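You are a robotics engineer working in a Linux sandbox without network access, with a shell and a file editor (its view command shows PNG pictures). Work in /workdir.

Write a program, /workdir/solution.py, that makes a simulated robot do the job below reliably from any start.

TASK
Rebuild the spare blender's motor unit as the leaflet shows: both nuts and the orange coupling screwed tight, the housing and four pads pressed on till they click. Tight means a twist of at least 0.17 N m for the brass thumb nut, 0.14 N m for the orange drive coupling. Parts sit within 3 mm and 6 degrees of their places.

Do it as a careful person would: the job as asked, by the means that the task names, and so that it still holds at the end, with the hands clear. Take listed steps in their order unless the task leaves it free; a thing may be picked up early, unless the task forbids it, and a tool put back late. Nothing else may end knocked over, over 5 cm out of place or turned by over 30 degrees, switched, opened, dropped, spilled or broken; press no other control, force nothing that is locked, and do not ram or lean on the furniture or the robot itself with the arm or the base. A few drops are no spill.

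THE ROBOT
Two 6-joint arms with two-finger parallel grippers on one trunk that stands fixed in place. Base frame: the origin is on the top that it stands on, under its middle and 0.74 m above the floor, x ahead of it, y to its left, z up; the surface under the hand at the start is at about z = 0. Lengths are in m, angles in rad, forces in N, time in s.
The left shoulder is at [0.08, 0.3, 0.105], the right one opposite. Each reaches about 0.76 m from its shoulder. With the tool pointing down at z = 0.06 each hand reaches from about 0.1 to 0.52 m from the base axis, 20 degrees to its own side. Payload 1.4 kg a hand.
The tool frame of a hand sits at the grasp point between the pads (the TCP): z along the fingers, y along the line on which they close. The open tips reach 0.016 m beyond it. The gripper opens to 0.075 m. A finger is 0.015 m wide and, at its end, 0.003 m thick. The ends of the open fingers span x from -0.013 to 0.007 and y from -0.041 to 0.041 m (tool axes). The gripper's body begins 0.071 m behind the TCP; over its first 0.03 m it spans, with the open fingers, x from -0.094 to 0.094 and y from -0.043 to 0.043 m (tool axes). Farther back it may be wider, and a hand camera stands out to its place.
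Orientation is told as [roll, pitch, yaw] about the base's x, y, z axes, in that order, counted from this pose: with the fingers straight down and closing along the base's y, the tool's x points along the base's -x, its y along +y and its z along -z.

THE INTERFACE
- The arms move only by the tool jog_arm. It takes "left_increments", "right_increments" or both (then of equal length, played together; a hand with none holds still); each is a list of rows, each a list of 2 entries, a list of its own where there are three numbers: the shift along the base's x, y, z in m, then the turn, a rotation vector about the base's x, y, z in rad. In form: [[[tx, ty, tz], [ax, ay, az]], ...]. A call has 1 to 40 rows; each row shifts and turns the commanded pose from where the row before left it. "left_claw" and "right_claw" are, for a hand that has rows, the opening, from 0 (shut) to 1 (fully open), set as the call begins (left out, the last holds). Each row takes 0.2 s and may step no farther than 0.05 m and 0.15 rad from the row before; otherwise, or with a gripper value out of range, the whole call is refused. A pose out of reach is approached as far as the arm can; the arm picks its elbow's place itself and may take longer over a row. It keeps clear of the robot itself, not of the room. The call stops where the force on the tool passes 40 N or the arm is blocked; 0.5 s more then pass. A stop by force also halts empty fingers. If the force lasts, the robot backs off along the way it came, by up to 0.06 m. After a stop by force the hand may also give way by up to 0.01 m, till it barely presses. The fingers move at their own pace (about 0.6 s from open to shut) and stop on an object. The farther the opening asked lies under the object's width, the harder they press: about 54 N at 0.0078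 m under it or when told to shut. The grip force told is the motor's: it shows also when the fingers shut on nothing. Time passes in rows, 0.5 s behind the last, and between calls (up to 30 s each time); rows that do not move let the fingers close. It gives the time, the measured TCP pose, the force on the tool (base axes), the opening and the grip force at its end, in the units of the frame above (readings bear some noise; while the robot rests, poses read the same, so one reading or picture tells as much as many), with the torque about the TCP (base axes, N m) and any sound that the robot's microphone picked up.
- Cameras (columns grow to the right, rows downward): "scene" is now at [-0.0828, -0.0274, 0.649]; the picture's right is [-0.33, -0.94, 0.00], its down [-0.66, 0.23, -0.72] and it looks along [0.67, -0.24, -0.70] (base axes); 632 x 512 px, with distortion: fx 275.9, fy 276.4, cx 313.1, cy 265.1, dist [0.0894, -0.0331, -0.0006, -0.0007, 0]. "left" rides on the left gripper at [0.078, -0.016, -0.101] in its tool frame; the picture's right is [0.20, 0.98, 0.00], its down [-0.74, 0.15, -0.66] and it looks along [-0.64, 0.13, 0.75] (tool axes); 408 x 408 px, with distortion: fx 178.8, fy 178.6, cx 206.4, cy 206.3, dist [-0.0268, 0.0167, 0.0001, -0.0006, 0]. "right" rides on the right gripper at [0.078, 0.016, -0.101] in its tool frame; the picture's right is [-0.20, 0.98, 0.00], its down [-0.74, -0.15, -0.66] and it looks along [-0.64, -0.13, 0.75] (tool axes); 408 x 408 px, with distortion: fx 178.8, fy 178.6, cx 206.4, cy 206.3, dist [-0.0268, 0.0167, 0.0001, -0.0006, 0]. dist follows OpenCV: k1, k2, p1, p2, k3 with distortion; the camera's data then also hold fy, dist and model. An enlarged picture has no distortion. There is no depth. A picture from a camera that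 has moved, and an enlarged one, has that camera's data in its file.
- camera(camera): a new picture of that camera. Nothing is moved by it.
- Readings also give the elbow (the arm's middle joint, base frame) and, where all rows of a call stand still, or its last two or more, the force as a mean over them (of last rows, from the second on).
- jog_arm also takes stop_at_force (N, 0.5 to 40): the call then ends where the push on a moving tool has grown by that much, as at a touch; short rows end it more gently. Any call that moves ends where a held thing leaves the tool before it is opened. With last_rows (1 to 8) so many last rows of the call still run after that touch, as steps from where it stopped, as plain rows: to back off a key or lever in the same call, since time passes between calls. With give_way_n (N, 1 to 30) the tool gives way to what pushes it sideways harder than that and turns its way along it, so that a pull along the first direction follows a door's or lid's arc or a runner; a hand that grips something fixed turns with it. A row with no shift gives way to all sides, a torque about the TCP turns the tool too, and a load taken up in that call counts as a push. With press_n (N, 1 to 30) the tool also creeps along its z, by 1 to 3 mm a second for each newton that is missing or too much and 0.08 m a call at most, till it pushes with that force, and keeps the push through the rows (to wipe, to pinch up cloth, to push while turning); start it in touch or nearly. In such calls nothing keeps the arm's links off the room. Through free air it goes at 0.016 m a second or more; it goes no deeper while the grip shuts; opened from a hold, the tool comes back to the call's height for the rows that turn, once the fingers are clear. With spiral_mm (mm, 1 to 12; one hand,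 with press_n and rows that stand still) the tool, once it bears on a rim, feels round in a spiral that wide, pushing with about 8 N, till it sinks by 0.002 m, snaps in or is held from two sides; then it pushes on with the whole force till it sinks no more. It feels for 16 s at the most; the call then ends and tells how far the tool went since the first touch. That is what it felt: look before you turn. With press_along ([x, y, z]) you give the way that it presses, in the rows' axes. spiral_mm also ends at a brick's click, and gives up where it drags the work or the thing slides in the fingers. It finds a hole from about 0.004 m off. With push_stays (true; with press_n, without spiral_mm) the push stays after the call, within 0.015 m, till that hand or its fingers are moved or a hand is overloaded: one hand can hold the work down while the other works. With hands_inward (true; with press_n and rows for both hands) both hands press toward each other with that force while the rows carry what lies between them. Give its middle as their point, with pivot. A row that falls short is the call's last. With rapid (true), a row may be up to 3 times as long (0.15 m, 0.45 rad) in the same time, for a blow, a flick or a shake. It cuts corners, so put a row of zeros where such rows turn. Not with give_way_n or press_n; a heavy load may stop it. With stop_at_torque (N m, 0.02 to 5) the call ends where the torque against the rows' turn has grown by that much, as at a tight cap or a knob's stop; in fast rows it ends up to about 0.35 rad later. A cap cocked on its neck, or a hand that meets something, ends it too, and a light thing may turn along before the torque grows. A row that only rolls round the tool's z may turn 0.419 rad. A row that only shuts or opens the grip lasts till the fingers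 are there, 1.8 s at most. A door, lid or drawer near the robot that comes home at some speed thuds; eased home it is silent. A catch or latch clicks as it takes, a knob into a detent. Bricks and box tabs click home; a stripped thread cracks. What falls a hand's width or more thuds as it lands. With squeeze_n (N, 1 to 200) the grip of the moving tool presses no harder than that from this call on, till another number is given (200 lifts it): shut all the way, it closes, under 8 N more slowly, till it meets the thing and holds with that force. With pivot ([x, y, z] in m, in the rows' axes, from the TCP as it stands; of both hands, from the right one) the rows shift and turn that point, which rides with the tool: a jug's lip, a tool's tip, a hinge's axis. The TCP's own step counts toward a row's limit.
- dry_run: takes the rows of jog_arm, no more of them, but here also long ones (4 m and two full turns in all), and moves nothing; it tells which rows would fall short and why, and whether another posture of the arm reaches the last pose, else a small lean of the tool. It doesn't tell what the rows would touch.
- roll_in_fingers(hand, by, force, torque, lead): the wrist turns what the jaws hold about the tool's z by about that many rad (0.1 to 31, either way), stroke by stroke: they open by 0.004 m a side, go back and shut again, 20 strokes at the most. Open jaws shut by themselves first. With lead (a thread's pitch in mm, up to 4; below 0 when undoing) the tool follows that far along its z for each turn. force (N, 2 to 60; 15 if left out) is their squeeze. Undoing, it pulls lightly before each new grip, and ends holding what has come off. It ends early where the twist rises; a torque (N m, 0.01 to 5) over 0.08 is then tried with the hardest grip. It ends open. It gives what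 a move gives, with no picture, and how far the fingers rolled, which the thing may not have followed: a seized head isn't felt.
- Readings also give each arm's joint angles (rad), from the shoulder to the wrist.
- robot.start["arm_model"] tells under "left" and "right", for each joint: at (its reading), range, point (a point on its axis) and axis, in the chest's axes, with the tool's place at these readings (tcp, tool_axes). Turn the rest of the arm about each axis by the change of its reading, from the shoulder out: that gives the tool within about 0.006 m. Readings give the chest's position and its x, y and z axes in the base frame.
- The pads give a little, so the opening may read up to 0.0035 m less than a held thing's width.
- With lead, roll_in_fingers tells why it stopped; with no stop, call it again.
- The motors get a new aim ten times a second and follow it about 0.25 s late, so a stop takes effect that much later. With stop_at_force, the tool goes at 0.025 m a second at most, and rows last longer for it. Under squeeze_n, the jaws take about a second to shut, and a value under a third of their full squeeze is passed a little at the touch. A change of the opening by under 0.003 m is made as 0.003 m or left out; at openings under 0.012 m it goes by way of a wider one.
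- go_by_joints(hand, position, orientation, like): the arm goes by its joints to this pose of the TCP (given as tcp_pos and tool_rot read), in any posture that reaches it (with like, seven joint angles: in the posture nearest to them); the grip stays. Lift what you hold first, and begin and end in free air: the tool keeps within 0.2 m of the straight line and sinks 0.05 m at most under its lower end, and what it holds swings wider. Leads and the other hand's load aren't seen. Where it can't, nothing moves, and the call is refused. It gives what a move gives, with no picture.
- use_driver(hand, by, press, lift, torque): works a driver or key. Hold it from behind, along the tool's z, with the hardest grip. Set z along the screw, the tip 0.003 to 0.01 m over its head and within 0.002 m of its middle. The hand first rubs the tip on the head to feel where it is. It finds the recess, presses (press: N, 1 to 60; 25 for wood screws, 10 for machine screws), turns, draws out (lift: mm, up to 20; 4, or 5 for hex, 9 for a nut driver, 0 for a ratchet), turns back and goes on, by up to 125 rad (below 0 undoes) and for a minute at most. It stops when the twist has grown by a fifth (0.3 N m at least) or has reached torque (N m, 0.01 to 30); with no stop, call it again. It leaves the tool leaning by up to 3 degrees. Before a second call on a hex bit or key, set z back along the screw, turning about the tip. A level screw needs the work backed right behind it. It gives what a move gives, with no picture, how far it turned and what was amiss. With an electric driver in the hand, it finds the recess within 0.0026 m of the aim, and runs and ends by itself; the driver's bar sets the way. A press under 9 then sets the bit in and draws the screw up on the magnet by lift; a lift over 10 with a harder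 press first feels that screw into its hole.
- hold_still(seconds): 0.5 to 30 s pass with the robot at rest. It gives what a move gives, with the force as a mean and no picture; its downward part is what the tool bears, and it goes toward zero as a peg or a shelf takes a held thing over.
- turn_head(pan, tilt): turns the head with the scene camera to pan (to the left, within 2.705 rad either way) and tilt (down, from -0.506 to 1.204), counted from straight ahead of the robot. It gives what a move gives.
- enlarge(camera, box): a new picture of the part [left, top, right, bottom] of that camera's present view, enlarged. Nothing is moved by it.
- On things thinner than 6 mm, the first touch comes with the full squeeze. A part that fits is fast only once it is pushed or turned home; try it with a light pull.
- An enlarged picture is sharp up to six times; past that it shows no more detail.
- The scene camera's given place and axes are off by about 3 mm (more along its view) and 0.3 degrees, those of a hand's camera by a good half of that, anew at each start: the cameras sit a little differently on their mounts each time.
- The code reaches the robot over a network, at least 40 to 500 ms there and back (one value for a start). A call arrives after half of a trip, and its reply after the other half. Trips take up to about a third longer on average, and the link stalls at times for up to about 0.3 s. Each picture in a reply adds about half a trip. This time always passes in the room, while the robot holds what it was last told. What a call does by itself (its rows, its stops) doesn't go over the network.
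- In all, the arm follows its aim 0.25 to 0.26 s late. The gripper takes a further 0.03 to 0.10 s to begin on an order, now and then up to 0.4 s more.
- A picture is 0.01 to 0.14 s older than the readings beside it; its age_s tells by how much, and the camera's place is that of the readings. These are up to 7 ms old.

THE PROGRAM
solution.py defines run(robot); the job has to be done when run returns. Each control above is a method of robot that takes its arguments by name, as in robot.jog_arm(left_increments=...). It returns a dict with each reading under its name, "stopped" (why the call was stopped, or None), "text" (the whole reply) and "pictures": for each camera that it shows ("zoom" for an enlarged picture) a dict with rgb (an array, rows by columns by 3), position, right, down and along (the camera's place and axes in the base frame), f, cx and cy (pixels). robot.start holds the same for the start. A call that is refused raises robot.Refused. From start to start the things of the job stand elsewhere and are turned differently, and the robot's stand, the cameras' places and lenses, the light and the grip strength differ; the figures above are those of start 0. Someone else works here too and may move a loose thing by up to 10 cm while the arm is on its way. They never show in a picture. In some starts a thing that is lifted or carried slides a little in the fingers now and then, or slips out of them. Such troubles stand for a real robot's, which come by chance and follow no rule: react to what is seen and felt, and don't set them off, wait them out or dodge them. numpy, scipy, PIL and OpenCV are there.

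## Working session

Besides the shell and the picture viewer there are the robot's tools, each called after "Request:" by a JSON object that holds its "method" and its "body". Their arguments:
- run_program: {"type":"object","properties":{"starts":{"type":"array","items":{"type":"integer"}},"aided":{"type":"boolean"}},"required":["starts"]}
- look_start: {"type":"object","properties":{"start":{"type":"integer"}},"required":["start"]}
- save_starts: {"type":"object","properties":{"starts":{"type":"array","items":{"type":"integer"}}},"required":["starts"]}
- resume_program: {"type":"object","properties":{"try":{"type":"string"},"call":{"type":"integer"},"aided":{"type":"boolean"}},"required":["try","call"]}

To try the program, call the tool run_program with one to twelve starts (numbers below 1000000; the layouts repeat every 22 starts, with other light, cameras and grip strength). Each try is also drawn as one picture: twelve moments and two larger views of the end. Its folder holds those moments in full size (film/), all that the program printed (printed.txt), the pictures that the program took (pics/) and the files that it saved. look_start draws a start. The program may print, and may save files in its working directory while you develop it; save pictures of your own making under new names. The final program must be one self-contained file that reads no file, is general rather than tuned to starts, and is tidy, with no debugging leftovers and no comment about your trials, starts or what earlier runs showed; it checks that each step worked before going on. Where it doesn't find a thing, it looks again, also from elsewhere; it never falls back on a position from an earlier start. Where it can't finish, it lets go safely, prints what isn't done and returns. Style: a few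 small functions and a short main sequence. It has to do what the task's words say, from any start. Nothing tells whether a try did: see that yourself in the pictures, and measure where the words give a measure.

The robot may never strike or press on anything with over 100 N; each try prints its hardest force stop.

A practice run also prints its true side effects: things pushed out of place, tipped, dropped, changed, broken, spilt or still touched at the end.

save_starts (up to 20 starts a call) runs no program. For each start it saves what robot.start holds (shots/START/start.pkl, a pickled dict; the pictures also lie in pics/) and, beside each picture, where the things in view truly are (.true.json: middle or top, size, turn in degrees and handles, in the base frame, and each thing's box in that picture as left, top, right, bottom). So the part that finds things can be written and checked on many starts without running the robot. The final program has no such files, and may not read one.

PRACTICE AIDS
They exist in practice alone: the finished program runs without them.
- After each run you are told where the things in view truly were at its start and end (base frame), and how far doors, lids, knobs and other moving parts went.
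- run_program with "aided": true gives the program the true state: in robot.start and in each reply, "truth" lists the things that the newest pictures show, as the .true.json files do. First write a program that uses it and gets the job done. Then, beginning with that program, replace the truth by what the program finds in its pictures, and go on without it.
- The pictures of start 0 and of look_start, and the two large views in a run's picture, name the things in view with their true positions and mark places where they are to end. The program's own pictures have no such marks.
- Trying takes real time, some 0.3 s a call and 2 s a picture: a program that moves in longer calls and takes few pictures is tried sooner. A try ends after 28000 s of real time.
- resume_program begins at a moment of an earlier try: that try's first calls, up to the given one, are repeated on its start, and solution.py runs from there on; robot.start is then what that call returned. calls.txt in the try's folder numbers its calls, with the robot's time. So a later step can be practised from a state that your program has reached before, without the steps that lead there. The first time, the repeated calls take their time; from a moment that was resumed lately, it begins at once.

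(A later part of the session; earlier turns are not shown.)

View /tmp/a.png

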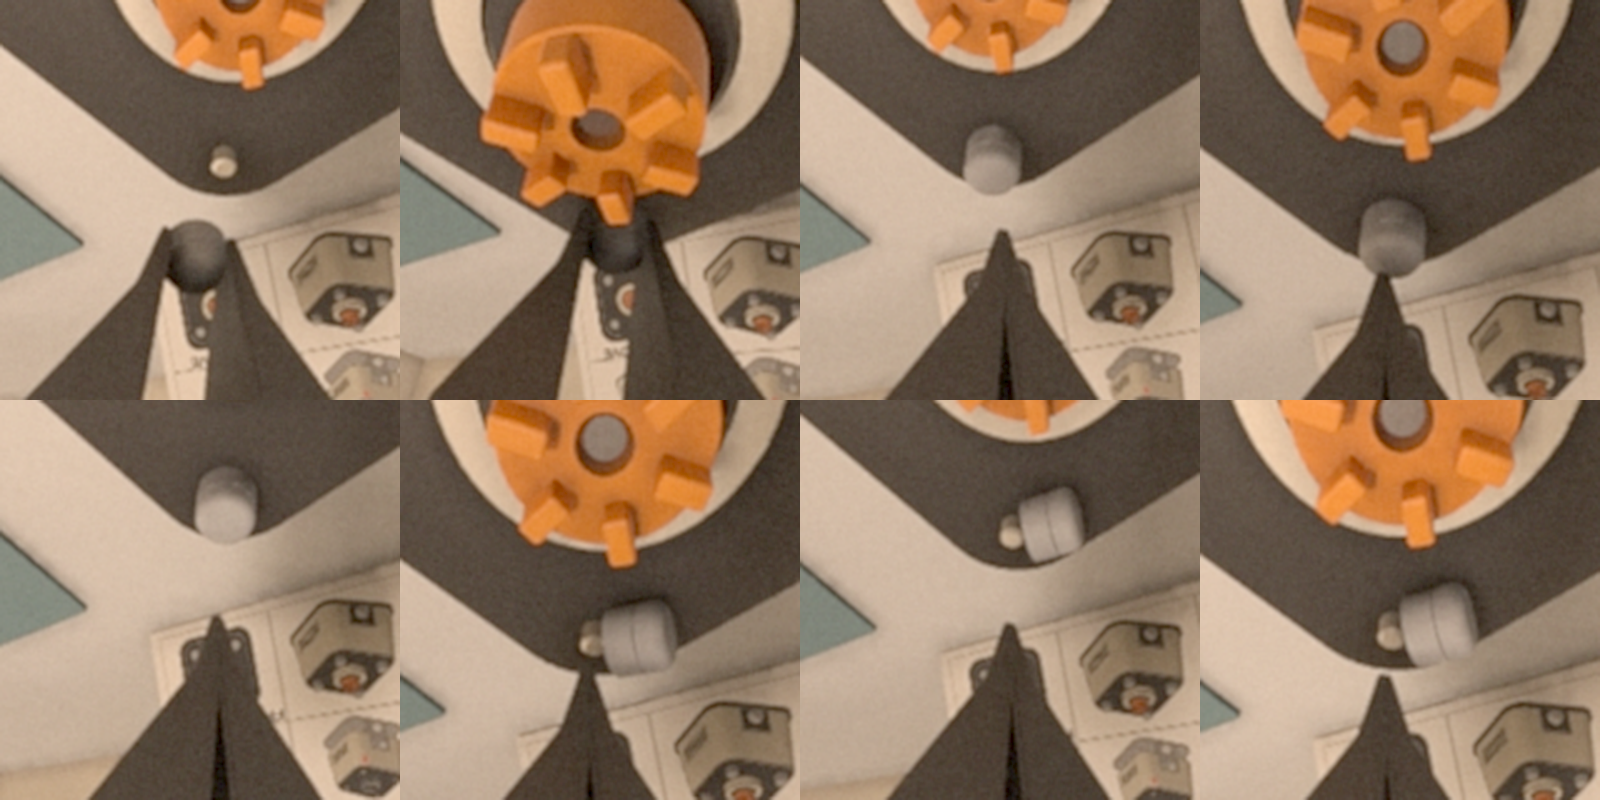

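```bash
cd /workdir; for r in 021_start3 022_start17 024_start0 024_start3; do echo "== $r"; grep -n -B7 -A3 "slipped" runs/$r/log.txt | cut -c1-260; done
```

```text
== 021_start3
162- 330.2 travel right -0.15 0  [  1.1  -1.7  15.2  22.7 -20.3  -5.4]
163- 330.2 look #59 motor 0.53 d [ 11.5   5.5   1.1   4.  -12.4 -19.2] at [450.5  62.3   9.1]
164- 338.7 line_up 3 [ 0.2 -1.  -0.7  1.2  2.5  3.3]
165- 338.7 look #60 motor 0.76 d [ 3.4  0.1 -0.7  5.8  6.3 17.3] at [450.   60.7   6.8]
166- 342.8 at grip [ 0.2 -0.9  3.4  4.1 -5.2  1.3]
167- 344.0 gripped 0.0294 54 [-0.  -0.6  3.5  5.  -4.7  2.2]
168- 345.3   < jog_arm stopped in row 5 (right hand): the held thing left the tool; the commanded pose is now the measured one
169: 347.4 TROUBLE the motor slipped out of the fingers
170- 348.8 travel left -0 0  [ 0.1 -0.  -3.4 -2.6 10.1  3.7]
171- 353.8 travel right -0 0  [1.4 2.8 0.3 1.5 5.9 4.2]
172- 353.8 unit #61 chassis 0.74 d [-15.3  -4.6   0.6  -1.8   0.6  -0.6] at [ 362.  -221.7    0.4]
== 022_start17
159- 299.7 travel right 0.15 0  [  1.5  -1.2  11.   14.5 -15.    6.6]
160- 299.7 look #63 motor 0.73 d [ 9.8 10.   1.7  3.5 -4.8  4.4] at [459.8  72.7   9.7]
161- 307.7 line_up 3 [ 0.6  0.8  0.2  3.6 -0.7 -2.1]
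162- 307.7 look #64 motor 0.69 d [ 1.7 -1.7  0.4  0.6 -3.2 -3.4] at [460.1  69.5   8.5]
163- 310.5 at grip [ 0.1 -0.1  1.5  0.5 -4.2 -1.2]
164- 312.1 gripped 0.0293 57 [-0.2  0.1  1.3  3.4 -1.   3.6]
165- 313.4   < jog_arm stopped in row 5 (right hand): the held thing left the tool; the commanded pose is now the measured one
166: 317.4 TROUBLE the motor slipped out of the fingers
167- 318.6 travel left 0.35 0  [-1.1  0.3  1.4 -3.2 -6.7  1.2]
168- 323.6 travel right 0.35 0  [-1.5 -0.2  1.   5.1 -0.4  1.6]
169- 323.6 unit #65 chassis 0.73 d [-9.6 -7.4 -0.3 -2.  -0.7 -5.2] at [ 370.1 -193.2   -0.9]
== 024_start0
301- 566.3 travel left 0.25 0  [ -0.5   2.5   5.2  -5.  -12.2   3.5]
302- 566.3 look #94 nut 0.84 d [ 1.8  1.8 -0.4 10.8  6.8 -0.2] at [366.9 221.6   7.6]
303- 570.2 line_up 1 [ 0.3 -0.6  0.5  0.5 -3.8  0.3]
304- 570.2 look #95 nut 0.75 d [ 0.7  0.1  0.1  7.2  3.2 -0.1] at [367.2 221.    8.1]
305- 571.6 at grip [1.3 0.1 0.7 0.8 1.5 1.8]
306- 573.5 gripped 0.0206 21.2 [ 0.9  0.1 -0.4  0.4  0.7  1.6]
307- 574.6   < jog_arm stopped in row 7 (left hand): the held thing left the tool; the commanded pose is now the measured one
308: 577.9 TROUBLE the nut slipped out of the fingers
309- 582.7 travel left 0.35 0  [ 0.8 -1.7 -5.3 10.9 19.3 -7.5]
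310- 584.0 travel right 0.35 0  [ 0.6  0.3 -2.6  3.2 10.8  4. ]
311- 584.0 unit #96 chassis 0.70 d [-7.  -4.2 -0.3 -1.3 -2.2 -9.8] at [ 353.5 -219.2   -0.3]
== 024_start3
57- 173.4 travel right 0.25 0  [-0.  -1.2  7.   8.1 -0.6  0. ]
58- 173.4 look #18 switch 0.91 d [ 5.9  4.6  3.5  8.  -2.2  1.1] at [347.2  37.8  11.5]
59- 185.5 line_up 5 [-0.3  0.7  2.2  3.4 -1.5 -4.8]
60- 185.5 look #19 switch 0.84 d [ 1.3 -2.1  1.5  5.3  5.2 -4.5] at [347.4  35.8   9.5]
61- 187.2 at grip [ 0.9 -0.1  0.8 -4.   3.2 -0.3]
62- 189.1 gripped 0.0174 26.7 [ 0.3 -0.7  0.1  3.   3.   0.7]
63- 190.5   < jog_arm stopped in row 22 (right hand): the held thing left the tool; the commanded pose is now the measured one
64: 197.7 TROUBLE the switch slipped out of the fingers
65- 199.0 travel left 0.35 0  [-0.5  0.5 -1.2  5.1 -1.   2.3]
66- 204.8 travel right 0.35 0  [ 0.3 -1.5 -2.8 -2.3 11.   1.8]
67- 204.8 unit #20 chassis 0.77 d [-5.8 -2.5  0.3 -2.6  2.6  1.7] at [ 361.9 -221.8    0.4]
--
408-1213.9 travel right 0.15 0  [ 1.3 -0.5  0.9  9.3 -0.6 12.6]
409-1213.9 look #145 motor 0.80 d [ 7.1  7.1  1.8  5.9 -4.6 15.7] at [412.1  31.1   9.8]
410-1218.2 line_up 1 [-3.4  0.3  1.1  2.1  0.4  1.6]
411-1218.2 look #146 motor 0.86 d [ 1.3 -1.6  0.8  2.4  2.  -4.1] at [411.8  27.6   9. ]
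412-1220.1 at grip [-0.3 -0.8 -0.4 -2.7 -3.   0.2]
413-1221.2 gripped 0.0294 54.3 [-0.9  0.  -0.5  1.2 -4.8  0.4]
414-1222.5   < jog_arm stopped in row 5 (right hand): the held thing left the tool; the commanded pose is now the measured one
415:1226.1 TROUBLE the motor slipped out of the fingers
416:1226.1 GAVE UP motor the motor slipped out of the fingers
```

View /workdir/runs/025_start104/film.png

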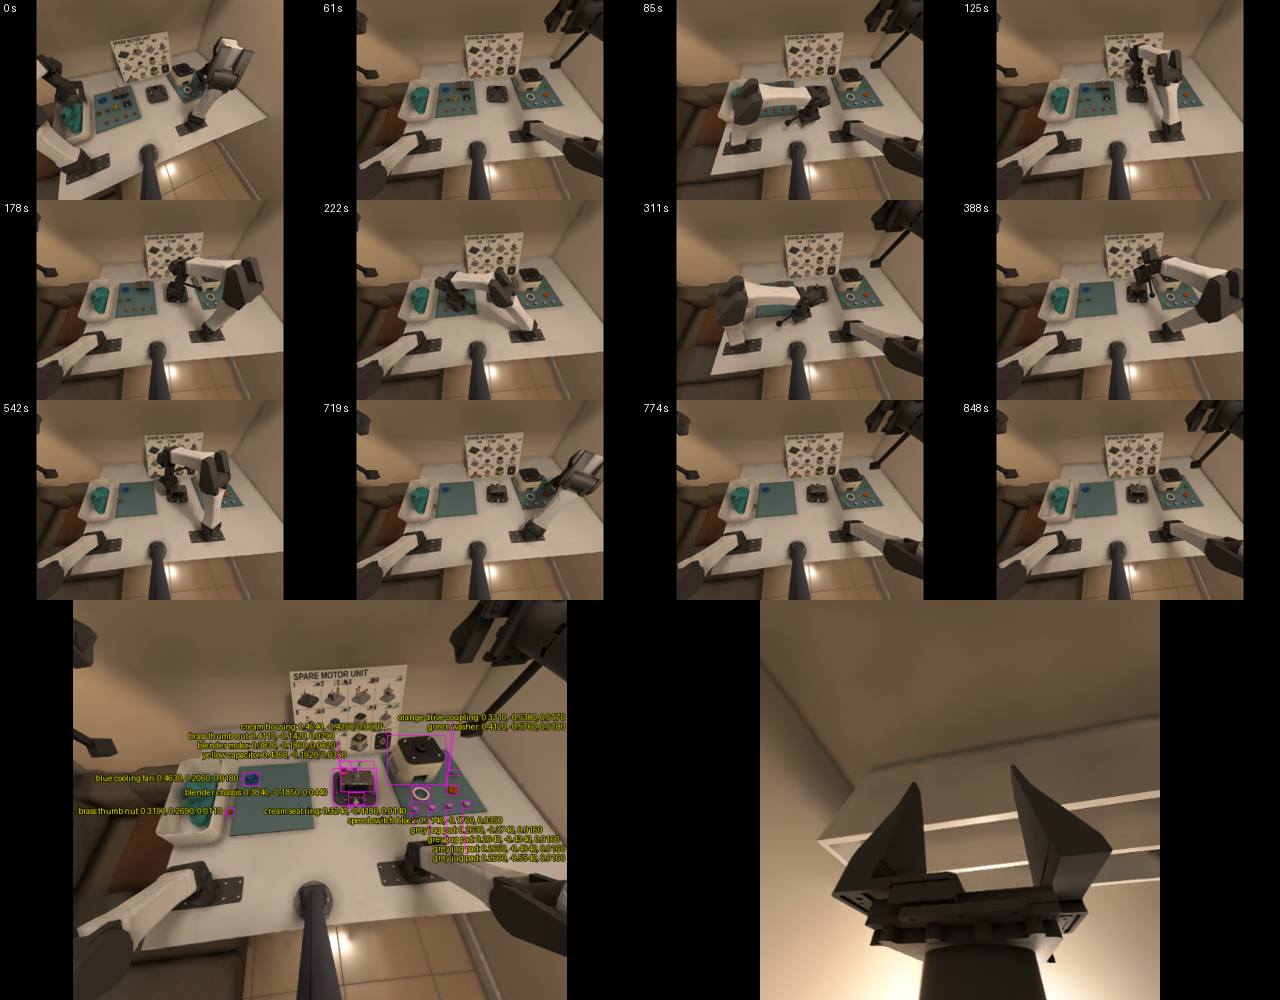

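```bash
cd /workdir; cat stats.py bias2.py lg.sh; for r in runs/024_start*/log.txt; do echo $r; grep -E "lowered pad|CAUGHT pad|SPIRAL pad|SEEN pad|peg " $r | cut -c1-120 | head -0; done; grep -n "before pad" runs/02[34]*/log.txt
```

```text
import sys,re,glob,numpy as np,collections
np.set_printoptions(linewidth=200,suppress=True,precision=1)
S=collections.defaultdict(list); F=collections.defaultdict(list)
ENT=dict(capacitor=10.9,switch=15.6,mount=21,motor=18.6,nut=15.8,fan=53,housing=41,ring=14.5,washer=13.5,coupling=9.7,pad=7)
vec=lambda s:np.array(s.split(),float)
for f in [f for r in sys.argv[1:] for f in glob.glob(f'runs/{r}_*/log.txt')]:
    L=open(f).read().split('\n'); first=None; sp=False
    for l in L:
        if m:=re.search(r'lowered (\w+) to (\S+) at \[([^]]*)\]',l):
            if first is None: first=vec(m[3])
        if 'SPIRAL' in l: sp=True
        if m:=re.search(r'SEEN (\w+) \[([^]]*)\]',l):
            S[m[1]].append([*vec(m[2]),sp]); 
            if first is not None: F[m[1]].append([*first,sp])
            first=None; sp=False
for k,v in S.items():
    v=np.array(v); g=v[v[:,3]==0]; f=np.array(F[k])
    print(f'{k:10s} n={len(v)} spirals={int(v[:,3].sum())} seen mean',g[:,:3].mean(0),'sd',g[:,:3].std(0),'zmax %.1f'%g[:,2].max(),'| caught at',' '.join(str(x[:3]).replace('  ',' ') for x in f[f[:,3]==1][:9]))
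import sys,re,glob,numpy as np,collections
np.set_printoptions(precision=2,suppress=True,linewidth=200)
vec=lambda s:np.array(s.split(),float)
D=collections.defaultdict(list)
for f in sorted(f for r in sys.argv[1:] for f in glob.glob(f'/workdir/runs/{r}_*/log.txt')):
    if '024_start3/' in f: continue
    low=[];caught=False
    for l in open(f):
        if m:=re.search(r'lowered (\w+) to (\S+) at \[([^]]*)\]',l): low.append(vec(m[3]))
        if m:=re.search(r'travel (\w)',l): side=m[1]
        if 'SPIRAL' in l or 'CAUGHT' in l: caught=True
        if m:=re.search(r'SEEN (\w+) \[([^]]*)\]',l):
            if low: D[m[1]].append((caught,*low[0],*vec(m[2]),side=='l'))
            low=[];caught=False
for k,v in D.items():
    v=np.array(v,float); ok,no=v[v[:,0]==0],v[v[:,0]==1]
    print(f'{k:9s} ok {len(ok):2d} first',ok[:,1:3].mean(0),ok[:,1:3].std(0),'seen',ok[:,4:7].mean(0),'L/R y %.1f %.1f'%tuple(ok[ok[:,7]==s,2].mean() if (ok[:,7]==s).any() else 9 for s in (1,0)),f'| caught {len(no)}',*([no[:,1:3].mean(0),no[:,1:3].std(0)] if len(no) else []))
#!/bin/bash
# lg.sh run from to [grep -v pattern]
awk -v a=$2 -v b=$3 '$1>=a && $1<=b' runs/$1/log.txt | grep -v "${4:-line_up\|TRUE chassis}" | sed -e 's/; the commanded pose is now the measured one//' -e 's/  */ /g' -e 's/< jog_arm //' | cut -c1-${5:-150}
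runs/024_start0/log.txt
runs/024_start15/log.txt
runs/024_start17/log.txt
runs/024_start23/log.txt
runs/024_start28/log.txt
runs/024_start3/log.txt
runs/024_start35/log.txt
runs/024_start43/log.txt
runs/024_start7/log.txt
runs/023_start10/log.txt:518:1096.9 CHECKPOINT before pad call 672
runs/023_start11/log.txt:494:1001.3 CHECKPOINT before pad call 663
runs/023_start13/log.txt:547:1299.3 CHECKPOINT before pad call 710
runs/023_start15/log.txt:575:1313.8 CHECKPOINT before pad call 748
runs/023_start18/log.txt:541:1480.4 CHECKPOINT before pad call 707
runs/023_start19/log.txt:490:1113.0 CHECKPOINT before pad call 622
runs/023_start2/log.txt:476:1054.4 CHECKPOINT before pad call 602
runs/023_start21/log.txt:490:1152.3 CHECKPOINT before pad call 628
runs/023_start6/log.txt:491:1216.9 CHECKPOINT before pad call 640
runs/023_start8/log.txt:496:1016.4 CHECKPOINT before pad call 638
runs/024_start0/log.txt:545:1051.7 CHECKPOINT before pad call 835
runs/024_start15/log.txt:643:1132.1 CHECKPOINT before pad call 817
runs/024_start17/log.txt:593:1142.1 CHECKPOINT before pad call 756
runs/024_start23/log.txt:646:1261.6 CHECKPOINT before pad call 831
runs/024_start28/log.txt:566:1086.6 CHECKPOINT before pad call 711
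runs/024_start35/log.txt:612:1361.9 CHECKPOINT before pad call 794
runs/024_start43/log.txt:663:1172.3 CHECKPOINT before pad call 855
runs/024_start7/log.txt:599:1207.7 CHECKPOINT before pad call 761
```

```bash
cd /workdir; python stats.py 024; python bias2.py 023 024
```

```text
capacitor  n=9 spirals=0 seen mean [0.1 0.  2.1] sd [0.4 0.4 0.2] zmax 2.7 | caught at 
switch     n=8 spirals=0 seen mean [ 0.9 -0.1 -0.7] sd [0.5 0.6 0.4] zmax -0.2 | caught at 
mount      n=66 spirals=4 seen mean [ 0.4 -0.1 10.2] sd [ 1.   0.7 12.1] zmax 28.4 | caught at [ 0.6 -0.5 26.9] [ 0.6 0. 26.3] [-0.7 -0.2 25.6] [ 0.2 0.1 26.5]
motor      n=20 spirals=4 seen mean [ 1.  -0.1  9.3] sd [2.6 1.6 8.9] zmax 22.8 | caught at [ 3.4 -0.2 20.5] [ 3.4 -1.6 18.1] [ 0.3 -0.4 14.3] [-1.  0.6 20.4]
nut        n=15 spirals=0 seen mean [ 0.4 -0.   7.3] sd [0.4 0.1 0.3] zmax 7.9 | caught at 
fan        n=10 spirals=0 seen mean [-0.9 -0.1  2.3] sd [1.2 0.4 2.3] zmax 7.5 | caught at 
housing    n=9 spirals=0 seen mean [-0.5 -0.6  6.9] sd [ 1.2  0.4 12.2] zmax 41.3 | caught at 
ring       n=8 spirals=0 seen mean [-0.2 -0.4  1.8] sd [0.3 0.6 0.2] zmax 2.3 | caught at 
washer     n=11 spirals=0 seen mean [-0.   0.   8.1] sd [0.7 0.6 3. ] zmax 14.2 | caught at 
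coupling   n=9 spirals=0 seen mean [-1.   0.2  6. ] sd [0.6 0.3 1.6] zmax 10.2 | caught at 
pad        n=39 spirals=2 seen mean [0.2 0.2 3.6] sd [0.7 0.6 2.4] zmax 10.4 | caught at [-1.2 -0.1 8.9] [-0.4 0.1 9.6]
capacitor ok 18 first [0.09 0.01] [0.41 0.36] seen [0.08 0.14 1.99] L/R y 0.2 -0.1 | caught 0
switch    ok 18 first [0.26 0.04] [0.27 0.51] seen [ 0.74  0.02 -0.76] L/R y 0.5 -0.3 | caught 0
mount     ok 60 first [ 0.75 -0.03] [0.44 0.38] seen [ 0.86 -0.   -0.81] L/R y 0.2 -0.2 | caught 38 [-0.27 -0.09] [0.61 0.42]
motor     ok 18 first [-0.34  0.22] [0.46 0.36] seen [-0.71  0.3   0.73] L/R y 0.4 0.1 | caught 0
nut       ok 34 first [ 0.07 -0.04] [0.49 0.44] seen [ 0.32 -0.    7.3 ] L/R y 0.1 -0.2 | caught 1 [0.4 0.5] [0. 0.]
fan       ok 19 first [-0.29 -0.01] [0.54 0.41] seen [-0.55 -0.06  1.63] L/R y 0.1 -0.1 | caught 1 [-1.2  0.2] [0. 0.]
housing   ok 18 first [-0.74 -0.34] [0.44 0.46] seen [-0.91 -0.41  2.73] L/R y 9.0 -0.3 | caught 1 [ 2.  -0.1] [0. 0.]
ring      ok 18 first [-0.41 -0.23] [0.64 0.34] seen [-0.33 -0.28  1.76] L/R y 0.0 -0.3 | caught 0
washer    ok 18 first [0.26 0.01] [0.8  0.23] seen [-0.14 -0.    6.63] L/R y 9.0 0.0 | caught 3 [ 0.1  -0.57] [0.28 0.33]
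coupling  ok 15 first [-0.42  0.23] [0.8  0.28] seen [-0.85  0.19  5.24] L/R y 0.4 0.1 | caught 5 [-0.38 -0.08] [0.52 0.44]
pad       ok 61 first [-0.38 -0.06] [0.56 0.3 ] seen [0.46 0.2  2.41] L/R y 0.0 -0.1 | caught 18 [-0.56  0.01] [0.65 0.35]
```

```bash
cd /workdir; for r in runs/023_start* runs/024_start*; do awk '/before pad/{f=1} f' $r/log.txt | grep -E "travel|lowered pad|CAUGHT|SPIRAL|SEEN pad|peg |heard|TROUBLE" | awk -v r=$r '/travel/{s=$3} /peg /{p=$0} /lowered|SPIRAL|SEEN|TROUBLE/{ if ($2=="lowered") print r, s, p; print "      ", $0}' | sed -e 's/  */ /g' -e 's/runs\///' | cut -c1-110 | awk '/start/{printf "\n%s",$0; next}{sub(/^ [0-9.]+ /,""); sub(/lowered pad to [-0-9.]+ at/,"L"); sub(/\] \[.*/,"]"); printf " | %s",$0}'; done | cut -c1-200
```

```text
023_start10 right 1118.5 peg 0.9524 [0.6 0.2 0. ] | L [0.3 0. 1.3] | SEEN pad [ 0.3 -0.2 2.1]
023_start10 right 1156.2 peg 0.95 [0.7 1. 0. ] | L [ 0.6 -0.6 1.1] | SEEN pad [0.2 0.8 3.5]
023_start10 right 1191.0 peg 0.8571 [1.5 1. 0. ] | L [-0.6 -0.1 2.4] | SEEN pad [0.7 1. 3.1]
023_start10 right 1231.2 peg 1 [1. 0.4 0. ] | L [-0.5 -0.2 2.5] | SEEN pad [ 0.6 -0.3 2.6]
023_start11 left 1029.5 peg 0.9444 [ 0.6 -1. 0. ] | L [-1.3 0.7 8. ] | SPIRAL pad at [-2.6 -0.9 3. ]
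023_start11 left 1029.5 peg 0.9444 [ 0.6 -1. 0. ] | L [-2.2 -0.8 2.8] | SEEN pad [-1.4 0.1 3.4]
023_start11 right 1090.7 peg 0.9259 [0.5 0.6 0. ] | L [-1.1 0.1 2.7] | SEEN pad [-1. -0.3 3.7]
023_start11 left 1164.9 peg 0.8438 [ 0.9 -0.4 0. ] | L [-0.2 0.5 2.1] | SEEN pad [ 0.2 -1. 2. ]
023_start11 left 1237.9 peg 0.95 [ 0.8 -1.1 0. ] | L [-0.4 -0.3 2.2] | SEEN pad [-0.2 0.2 2.5]
023_start13 right 1324.8 peg 0.9474 [0.9 0.2 0. ] | L [-1. -0.2 2.5] | SEEN pad [-0. 0. 3.]
023_start13 right 1366.1 peg 0.9048 [1.6 0.6 0. ] | L [-0.3 0.2 1.8] | SEEN pad [0.7 0.2 2.7]
023_start13 right 1405.3 peg 0.9333 [1.7 0.9 0. ] | L [ 0.2 -0.5 4.7] | SPIRAL pad at [ 0.7 -1.1 0.2] | SEEN pad [1.3 0.4 2.4]
023_start13 right 1470.0 peg 0.9167 [1.4 0.3 0. ] | L [-0.3 -0.4 2. ] | SEEN pad [ 0.5 -0.6 2.7]
023_start15 left 1338.2 peg 0.7083 [ 0.8 -0.1 0. ] | L [-0.5 0.7 6.8] | SPIRAL pad at [-0.1 -0.3 1.1] | SEEN pad [0.1 0.8 1.9]
023_start15 right 1403.2 peg 0.875 [0.5 0.6 0. ] | L [0.4 0.1 8.7] | SPIRAL pad at [2.3 1.4 1. ] | TROUBLE the pad is not in the fingers as it was
023_start15 right 1481.3 peg 0.9231 [0.5 0.7 0. ] | L [-0.3 0.1 8.5] | SPIRAL pad at [-2.5 0.9 3.4]
023_start15 right 1481.3 peg 0.9231 [0.5 0.7 0. ] | L [-2.4 1.6 3.2] | SEEN pad [-1.7 0.4 3.6]
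023_start15 left 1544.1 peg 0.383 [1.4 0.4 0. ] | L [-0.8 -0.2 7.9] | SPIRAL pad at [-0.9 0.3 3.8]
023_start15 left 1544.1 peg 0.383 [1.4 0.4 0. ] | L [-0.5 0.1 3.2] | SEEN pad [0.4 2. 3.3] | TROUBLE the pad did not click | TROUBLE no arm can bring the pad to its place
023_start15 left 1700.0 peg 0.9 [ 1.5 -0.3 0. ] | L [ 0.1 -0.3 1.6] | SEEN pad [1.7 2.2 1.6]
023_start18 right 1508.5 peg 1 [0.7 0.3 0. ] | L [-0.4 -0.2 6.4] | SPIRAL pad at [ 0.1 -0.2 0.7] | SEEN pad [-0. -0.2 2.5]
023_start18 right 1585.2 peg 0.9375 [1.7 0.8 0. ] | L [0. 0.1 1.6] | SEEN pad [1.2 0.9 2.5]
023_start18 right 1636.0 peg 1 [1.5 1.3 0. ] | L [-0.4 0.3 2.1] | SEEN pad [1.3 0.7 2.4]
023_start18 right 1681.7 peg 1 [1.3 0. 0. ] | L [-0.5 -0.4 2.5] | SEEN pad [ 0.5 -0.7 2.9]
023_start19 right 1144.0 peg 1 [0.6 0.3 0. ] | L [-0.4 -0.3 2.2] | SEEN pad [-0.3 -0.2 2.9]
023_start19 right 1183.5 peg 1 [1.6 1. 0. ] | L [ 0.2 -0.2 1.7] | SEEN pad [1.4 0.3 2.2]
023_start19 right 1221.4 peg 1 [2.1 2.3 0. ] | L [-0.2 -0.7 1.8] | SEEN pad [1.9 0.8 2.2]
023_start19 right 1264.1 peg 1 [1.2 0.2 0. ] | L [-0.7 -0.4 3. ]
023_start19 right 1264.1 peg 1 [1.2 0.2 0. ] | L [-0.6 -0.5 1.9] | SEEN pad [ 0.3 -0.8 2.6]
023_start2 left 1116.1 peg 1 [ 0.5 -0.1 0. ] | L [-0.1 -0.3 1.6] | SEEN pad [ 1. -0.1 1.2]
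023_start2 right 1166.0 peg 1 [0.4 0.5 0. ] | L [-0.7 -0.5 2.3] | SEEN pad [0.2 0.3 3.2]
023_start2 left 1244.5 peg 0.9583 [ 0.8 -0.1 0. ] | L [-0.7 0.3 6. ] | SPIRAL pad at [-0.5 -0.8 -0.8] | SEEN pad [-0.2 0.5 2.5]
023_start2 left 1353.5 peg 0.9 [ 1.7 -0.9 0. ] | L [-0.5 0. 2.5] | SEEN pad [2.1 0.8 1.4]
023_start21 left 1188.2 peg 1 [ 0.5 -0.1 0. ] | L [-0.8 0.2 2.6] | SEEN pad [-0.3 0.4 2.3]
023_start21 right 1240.2 peg 0.7727 [1.4 0.5 0. ] | L [-1.1 -0.4 4.6] | SPIRAL pad at [-0.7 1.4 -0.5] | SEEN pad [-0.1 -0.7 2.9]
023_start21 right 1307.3 peg 0.8333 [0.5 0.8 0. ] | L [-0.1 -0. 7.1] | SPIRAL pad at [-0.4 1.5 -0.8] | SEEN pad [0.4 0.3 2. ]
023_start21 left 1410.1 peg 0.963 [ 0.5 -0.3 0. ] | L [ 0.2 -0.2 0.6] | SEEN pad [0.9 0.1 0.5]
023_start6 left 1247.1 peg 0.9524 [ 0.7 -0.3 0. ] | L [-0.5 -0.2 2.1] | SEEN pad [ 0.4 -0.4 2.2]
023_start6 left 1341.2 peg 0.9091 [ 0.7 -0.3 0. ] | L [-0. 0.3 1.3] | SEEN pad [0.6 0.6 1. ]
023_start6 left 1428.9 peg 1 [ 1.4 -0.1 0. ] | L [ 0.5 -0.2 4.3]
023_start6 left 1428.9 peg 1 [ 1.4 -0.1 0. ] | L [ 0.7 -0.3 -0. ] | SEEN pad [1.4 0.9 0.6]
023_start6 left 1525.5 peg 0.8947 [ 0.4 -1.4 0. ] | L [-0.7 0.2 2. ] | SEEN pad [ 0.5 -0.6 2.2]
023_start8 right 1039.8 peg 0.9 [0.9 0.2 0. ] | L [-0.7 0.2 2.6] | SEEN pad [ 0.2 -0.3 2.9]
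023_start8 right 1074.2 peg 1 [1.5 0.5 0. ] | L [-0.4 0. 1.8] | SEEN pad [0.7 0.1 2.6]
023_start8 right 1107.7 peg 0.9412 [1.7 1.4 0. ] | L [-0.5 -0.5 2.1] | SEEN pad [1.8 0.9 2.5]
023_start8 right 1152.1 peg 1 [1.3 0.2 0. ] | L [-0.7 -0.3 2.6] | SEEN pad [ 0. -0.8 3. ]
024_start0 right 1075.5 peg 0.8966 [0.5 0. 0. ] | L [-0.4 0.4 1.9] | SEEN pad [-0.1 0.5 1.7]
024_start0 right 1106.8 peg 0.875 [0.5 0.2 0. ] | L [ 0.7 -0.4 -0.1] | SEEN pad [-0.3 0.3 2.1]
024_start0 right 1140.5 peg 0.963 [1. 0.4 0. ] | L [-0.7 -0.1 3. ] | SEEN pad [0.1 0.3 3.3]
024_start0 right 1176.5 peg 1 [0.5 0. 0. ] | L [-0.4 -0.2 2.2] | SEEN pad [ 0.2 -0.4 2.1]
024_start15 left 1162.0 peg 0.85 [ 0.9 -0.3 0. ] | L [-0.6 -0.1 2.5] | SEEN pad [1. 0.5 1.6]
024_start15 right 1206.8 peg 0.9259 [0.5 0.6 0. ] | L [-0.5 -0.3 3.6]
024_start15 right 1206.8 peg 0.9259 [0.5 0.6 0. ] | L [-0.4 0.2 1.5] | SEEN pad [-0.2 -0.1 2.1]
024_start15 left 1276.0 peg 0.9048 [ 1.1 -0.7 0. ] | L [-0. -0.4 8.9] | SEEN pad [-0.1 -0.6 9.8]
024_start15 left 1296.5 peg 0.72 [ 1.1 -0.5 0. ] | L [0.4 0.3 9.6] | SEEN pad [ 0. -0. 9.9]
024_start15 left 1309.4 peg 0.7647 [ 1.1 -0.4 0. ] | L [-1.2 -0.1 8.9] | SPIRAL pad at [-2.4 -1.3 3.2]
024_start15 left 1309.4 peg 0.7647 [ 1.1 -0.4 0. ] | L [-2.4 -1.3 3. ] | SEEN pad [-1.3 -0.2 3.3]
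024_start15 left 1386.7 peg 0.85 [ 1.6 -0.2 0. ] | L [0.1 0.2 1.2] | SEEN pad [1.5 1.3 0.8]
024_start17 right 1167.8 peg 0.9062 [0.5 0.3 0. ] | L [-0.3 -0.1 1.7] | SEEN pad [-0.3 0.2 2.5]
024_start17 right 1204.7 peg 0.8182 [0.7 0.2 0. ] | L [-0.8 -0.2 2.3] | SEEN pad [-0.2 0. 2.5]
024_start17 right 1246.4 peg 0.5652 [2.2 0.2 0. ] | L [-2.2 0.3 6.6] | SEEN pad [-1. 0.1 5.8]
024_start17 right 1259.1 peg 0.6818 [1.4 0.1 0. ] | L [-1.7 0.1 3.6]
024_start17 right 1259.1 peg 0.6818 [1.4 0.1 0. ] | L [-2. 0. 3.5] | SEEN pad [-0.4 0.2 3.9]
024_start17 right 1300.6 peg 0.875 [0.5 0.4 0. ] | L [-1.1 -0. 2.7] | SEEN pad [-0.2 -0.1 2.4]
024_start23 right 1284.8 peg 0.92 [0.7 0.1 0. ] | L [-0.3 -0.3 2.4] | SEEN pad [0.1 0.1 3. ]
024_start23 right 1324.8 peg 0.9231 [1.1 1. 0. ] | L [0.9 0.4 1.9] | SEEN pad [0.6 1.1 3.9]
024_start23 right 1363.7 peg 0.9524 [1. 0.9 0. ] | L [0. 0.3 1.7] | SEEN pad [0.9 1.6 2.9]
024_start23 right 1402.3 peg 0.9 [1. 0.4 0. ] | L [-0.9 -0.1 2.5] | SEEN pad [ 0.2 -0.4 2.6]
024_start28 left 1112.5 peg 0.9697 [ 0.6 -0.2 0. ] | L [-0.5 -0.1 2.6] | SEEN pad [-0.1 0.3 1.5]
024_start28 left 1190.5 peg 0.9048 [ 0.5 -0.3 0. ] | L [0.5 0.1 0.7] | SEEN pad [1.2 0.7 0.9]
024_start28 left 1272.2 peg 0.9474 [ 1.3 -0.2 0. ] | L [0.4 0.2 1.6] | SEEN pad [1.6 1.2 1.9]
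024_start28 left 1360.5 peg 0.8947 [ 0.4 -1.1 0. ] | L [-0.7 -0. 2.1] | SEEN pad [ 0.6 -0.7 2.2]
024_start35 right 1394.4 peg 0.9048 [0.8 0.3 0. ] | L [-1.3 0.6 2.9] | SEEN pad [-0.3 0.1 2.9]
024_start35 right 1441.2 peg 1 [1.6 0.6 0. ] | L [-0.2 -0.5 1.9] | SEEN pad [1.2 0.1 2.5]
024_start35 right 1483.6 peg 0.9 [1.7 1. 0. ] | L [-0.2 0.5 2. ] | SEEN pad [1.5 0.7 2.2]
024_start35 right 1536.3 peg 0.913 [1.5 0.3 0. ] | L [-0.3 0. 1.7] | SEEN pad [ 0.6 -0.4 2.6]
024_start43 left 1205.6 peg 1 [ 0.5 -0.2 0. ] | L [-0.9 -0.3 2.8] | SEEN pad [-0.4 0. 3. ]
024_start43 right 1249.8 peg 1 [1.4 0.4 0. ] | L [-0.9 0.3 2.3] | SEEN pad [ 0.2 -1. 2.9]
024_start43 right 1292.3 peg 0.9565 [0.6 0.7 0. ] | L [ 0. -0.2 6.9] | SEEN pad [ 0.1 -0.1 7.3]
024_start43 right 1304.8 peg 0.9394 [0.6 0.7 0. ] | L [-0.8 0.1 7.1] | SEEN pad [-0.9 0.3 7.7]
024_start43 right 1322.8 peg 0.9697 [0.6 0.7 0. ] | L [-1.9 -0.3 3.3]
024_start43 right 1322.8 peg 0.9697 [0.6 0.7 0. ] | L [-1.7 -0.4 2.8] | SEEN pad [-0.7 -0. 3.1]
024_start43 left 1391.4 peg 1 [ 0.4 -0.2 0. ] | L [0.3 0.6 2.9] | SEEN pad [0.5 0.4 2.8]
024_start7 right 1233.0 peg 0.7826 [0.9 0.4 0. ] | L [-0.6 -0.2 2.6] | SEEN pad [-0.1 -0.1 2.9]
024_start7 right 1278.2 peg 1 [1.2 1. 0. ] | L [ 0.7 -0.1 0.9] | SEEN pad [0.2 1.1 2.7]
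024_start7 right 1315.5 peg 0.9091 [0.8 1.1 0. ] | L [-1.1 0.1 4.5] | SEEN pad [1.2 0.9 6. ]
024_start7 right 1330.5 peg 1 [2.8 1.3 0.1] | L [-0.5 -0.5 9.4] | SEEN pad [-0.8 -0.7 10.4]
024_start7 right 1341.7 peg 0.7273 [2.8 1.2 0.1] | L [-0.4 0.1 9.6] | SPIRAL pad at [-2.1 0.7 3.4]
024_start7 right 1341.7 peg 0.7273 [2.8 1.2 0.1] | L [-2. 0.7 3.3] | TROUBLE the pad is not in the fingers as it was
024_start7 right 1421.3 peg 0.913 [1. 1.1 0. ] | L [-1.3 -0.2 3.2]
024_start7 right 1421.3 peg 0.913 [1. 1.1 0. ] | L [-1.4 -0.1 2.7] | SEEN pad [1. 0.9 2.9]
024_start7 right 1463.9 peg 0.8889 [1.1 0.2 0. ] | L [-1.4 -0. 3.6]
024_start7 right 1463.9 peg 0.8889 [1.1 0.2 0. ] | L [-1.1 0. 2.7] | SEEN pad [-0.1 -0.3 3. ]
```

```bash
cd /workdir; ./lg.sh 024_start15 1215 1345; ./lg.sh 024_start7 1285 1365
```

```text
1217.5 pushed 10 [-0.8 -0.3 -1.4 -5.6 2. 1.2] [1.3, 1.8, 10.1]
1218.6 pushed 14.5 [-0.7 -0.5 -1.8 -7.7 3.5 0.9] [0.3, -0.6, 12.7]
1218.6 heard: snap
1220.0 pushed 19 [-1.2 -0.7 -3.3 -9.9 5.6 1.4] [0.7, 1.6, 18.1]
1223.1 plan pad right 1.061
1223.1 relay [160. -20. 0.] 0.1201 0.6537
1229.5 travel right 0.07 0.002215 [-1. -0.8 0.4 -4.9 2.3 12.7]
1229.5 look #189 pad 0.93 d [ 10.2 -3.6 -3.2 -11.1 -4.2 -0.1] at [ 220.8 -263.1 4.8]
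1231.7 look #190 pad 0.84 d [-0.1 -0.3 -0.4 -8.7 -5.8 -0. ] at [ 221.3 -262. 7.6]
1233.2 at grip [ 0.4 0.8 0.5 4.2 2. -4.8]
1235.0 gripped 0.0165 11.9 [-0.1 0.5 -0.1 3.8 2.8 -1. ]
1241.1 travel right 0 0.006361 [ 2.8 -4.4 3.2 4.5 8.9 -7.3]
1244.0 set down [ -0. 2.2 1.9 1. -9.6 1978.6] [0.8, -0.8, 7.9]
1252.8 travel right 0.35 0 [ 0.9 1.4 0.9 -2.1 2.8 -4.8]
1257.9 travel left 0.07 0 [ -0.5 -2.4 6.8 -18.2 1.8 7.4]
1257.9 look #191 pad 0.66 d [ -1. -11.4 3.4 -8.6 -1.9 0. ] at [158.8 -29.3 3.4]
1260.3 look #192 pad 0.54 d [ 1. 1. 0.7 -1.6 1.8 -0. ] at [159.8 -24.3 0.7]
1261.9 at grip [ 0.5 0. -0.5 4.1 0.3 3.6]
1263.9 gripped 0.0165 11.7 [ 0.5 0.1 -1.8 2.8 3. -3. ]
1269.9 travel left 0.25 0 [ 2.8 -2.6 8.5 -13.9 -16.1 -4.1]
1269.9 look #193 housing 0.94 d [-2.2 -0.3 -3.9 7.6 12.3 8.5] at [334. 71.5 10.3]
1269.9 held #194 pad 0.61 d [-0.5 0.6 1.2 -0.9 -0.7 -0. ] at [399.6 51.9 153.3]
1269.9 peg 0 [0. 0. 0.]
1276.0 look #195 housing 0.90 d [-0.1 -0. 0.4 -0.3 -1.9 3.7] at [336.7 70.4 13.7]
1276.0 held #196 pad 0.73 d [-1.1 0.6 0.9 5.1 9.3 -0. ] at [394.3 54.4 132. ]
1276.0 peg 0.9048 [ 1.1 -0.7 0. ]
1283.0 lowered pad to 0 at [-0. -0.4 8.9] [3.3, -3.7, 7.9]
1283.8 CAUGHT pad False
1283.8 look #197 housing 0.93 d [-1.1 0.8 -0.2 1.9 -0.9 -2.3] at [336.4 70.6 13.6]
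1283.8 held #198 pad 0.65 d [-0.2 0.2 0.2 2. 2.2 -0. ] at [396.7 52.1 128.1]
1283.8 peg 0.8571 [ 1.1 -0.5 0. ]
1283.8 SEEN pad [-0.1 -0.6 9.8] [-15.9 -4.8 2. ]
1296.5 look #199 housing 0.89 d [-1.5 0.5 0.2 -1.6 1.5 -0.5] at [335.9 70.4 13.9]
1296.5 held #200 pad 0.67 d [-0. 0. 0. 1.6 -1.2 -0. ] at [397.6 52.4 130.5]
1296.5 peg 0.72 [ 1.1 -0.5 0. ]
1301.6 lowered pad to 0 at [0.4 0.3 9.6] [3.5, -4.1, 7.1]
1302.4 CAUGHT pad False
1302.4 look #201 housing 0.97 d [-1. 0.1 -0.3 0.3 -0.7 0.2] at [336. 70. 13.7]
1302.4 held #202 pad 0.67 d [-0.1 0. 0. -0.8 1.4 -0. ] at [397.2 52.3 128.3]
1302.4 peg 0.7619 [ 1.2 -0.4 0. ]
1302.4 SEEN pad [ 0. -0. 9.9] [-16.8 -16.6 -0.4]
1309.4 look #203 housing 0.91 d [-1. 1. 0.1 0.3 0. 0.4] at [336.1 70.6 13.9]
1309.4 held #204 pad 0.70 d [-0.1 0. 0. -1. -0.1 -0. ] at [395.7 53. 133.7]
1309.4 peg 0.7647 [ 1.1 -0.4 0. ]
1318.2 lowered pad to 0 at [-1.2 -0.1 8.9] [2.5, -2.2, 5.6]
1319.0 CAUGHT pad True
1319.0 the left tool went since the first touch: [-0.0011, 0.0005, -0.0058] | heard: snap | stopped in row 3 (left hand): it sank and bears again, or 
1324.7 SPIRAL pad at [-2.4 -1.3 3.2]
1325.5 lowered pad to -0.001 at [-2.4 -1.3 3. ] [2.9, -3.0, 5.3]
1325.5 look #205 housing 0.92 d [-1.5 -0.3 -0.3 -0.7 -0.7 -0.4] at [335.8 69.9 13.7]
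1325.5 held #206 pad 0.72 d [-0.2 0.2 0. 9.4 14.6 -0.1] at [394.4 53.6 121.5]
1325.5 peg 0 [0. 0. 0.]
1325.5 SEEN pad [-1.3 -0.2 3.3] [-6.1 -0.6 1. ]
1325.5 heard: pop
1330.8 plan pad right 0.9204
1330.8 relay [160. -20. 0.] 0.1197 0.4542
1337.7 travel left 0.35 0 [-1.4 0. -0.8 7.1 7. 2.8]
1342.8 travel right 0 0.007633 [ 3.7 -0.8 2. -9.7 -17.9 11.8]
1342.8 look #207 pad 0.88 d [ 10.6 -2.8 -0.8 -12. -0. -0. ] at [ 222.9 -321.8 7.2]
1345.0 look #208 pad 0.85 d [ 0.5 -0.3 0.1 -10.8 -1.9 -0. ] at [ 221. -321. 8.1]
1288.5 pushed 10 [ 0.1 0.3 -0.4 -2.1 1.3 -0.1] [0.9, 1.0, 9.9]
1288.5 heard: snap
1289.6 pushed 14.5 [ 0.3 0.6 -1.5 -2.3 -0.2 1.3] [-2.7, -0.2, 12.1]
1293.1 plan pad right 0.526
1298.5 travel right 0.15 0 [ 2.3 -0.7 5.7 -4.1 -5.4 -2. ]
1298.5 look #172 pad 0.83 d [ 5.2 -1.6 2.2 -14.5 0.2 -0.2] at [ 269.8 -512.2 10.2]
1301.0 look #173 pad 0.67 d [ 0.1 0.9 0.4 -9.6 4.7 -0. ] at [ 268.6 -510.8 8.4]
1303.0 at grip [-1.1 0.1 -1. 3.9 1.4 -1.5]
1305.2 gripped 0.0168 9.6 [-1.5 0.2 -1.6 5. 2.6 1. ]
1310.6 travel right 0.07 0 [ 0.6 -2.1 7.1 9.4 -20.6 6.7]
1310.6 look #174 housing 0.78 d [-1.9 0.9 -1.1 -1.6 11.9 -0.4] at [ 371.5 -216.7 12.7]
1310.6 held #175 pad 0.43 d [-0. 0.2 0.9 1. -0.3 0. ] at [ 409.3 -272.4 149. ]
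1310.6 peg 0.8605 [1.1 1. 0. ]
1315.5 look #176 housing 0.75 d [-1.4 -1.5 -0. 6.4 6.2 7.5] at [ 374.1 -217.5 14. ]
1315.5 held #177 pad 0.65 d [ 0.2 -0.1 -0.1 -1. -13.5 0. ] at [ 409.2 -268.3 131.4]
1315.5 peg 0.9091 [0.8 1.1 0. ]
1323.6 lowered pad to 0 at [-1.1 0.1 4.5] [2.3, 0.9, 2.0]
1324.6 CAUGHT pad False
1324.6 look #178 housing 0.73 d [ 0.3 0.7 -1.3 8.2 -14.9 -21. ] at [ 376.2 -216.2 12.8]
1324.6 held #179 pad 0.76 d [ -0.2 -0.1 0.3 0.7 -13.8 -0.1] at [ 407.4 -270. 123.4]
1324.6 peg 0 [0. 0. 0.]
1324.6 SEEN pad [1.2 0.9 6. ] [-1.2 0.8 -2.7]
1330.5 look #180 housing 0.68 d [-0.2 0.4 0.6 13.8 3.6 12.5] at [ 374.7 -216.5 13.6]
1330.5 held #181 pad 0.74 d [ 0.1 -0. -0. 0.2 -3.2 -0. ] at [ 405.9 -272.6 131.8]
1330.5 peg 1 [2.8 1.3 0.1]
1334.6 lowered pad to 0 at [-0.5 -0.5 9.4] [3.7, 0.3, 7.8]
1335.6 CAUGHT pad False
1335.6 look #182 housing 0.69 d [-3.1 -0.2 -0.4 3.1 2.9 -0.9] at [ 374.2 -216.3 13.3]
1335.6 held #183 pad 0.72 d [-0.1 0. 0. -1.1 0.1 -0. ] at [ 408.9 -271.4 127.7]
1335.6 peg 0.7647 [3.1 1.4 0.1]
1335.6 SEEN pad [-0.8 -0.7 10.4] [ -6.9 -23. -1.9]
1341.7 look #184 housing 0.74 d [-3.4 -2.6 0.1 -8.1 2.2 -1. ] at [ 373.6 -218.3 13.6]
1341.7 held #185 pad 0.74 d [-0.1 0. 0.1 -0.9 -1.3 -0. ] at [ 408.9 -271.2 130.9]
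1341.7 peg 0.7273 [2.8 1.2 0.1]
1349.7 lowered pad to 0 at [-0.4 0.1 9.6] [4.7, 0.6, 8.2]
1350.7 CAUGHT pad True
1350.7 the right tool went since the first touch: [-0.0019, -0.0001, -0.0061] | stopped in row 3 (right hand): it sank and bears again, or is held fro
```

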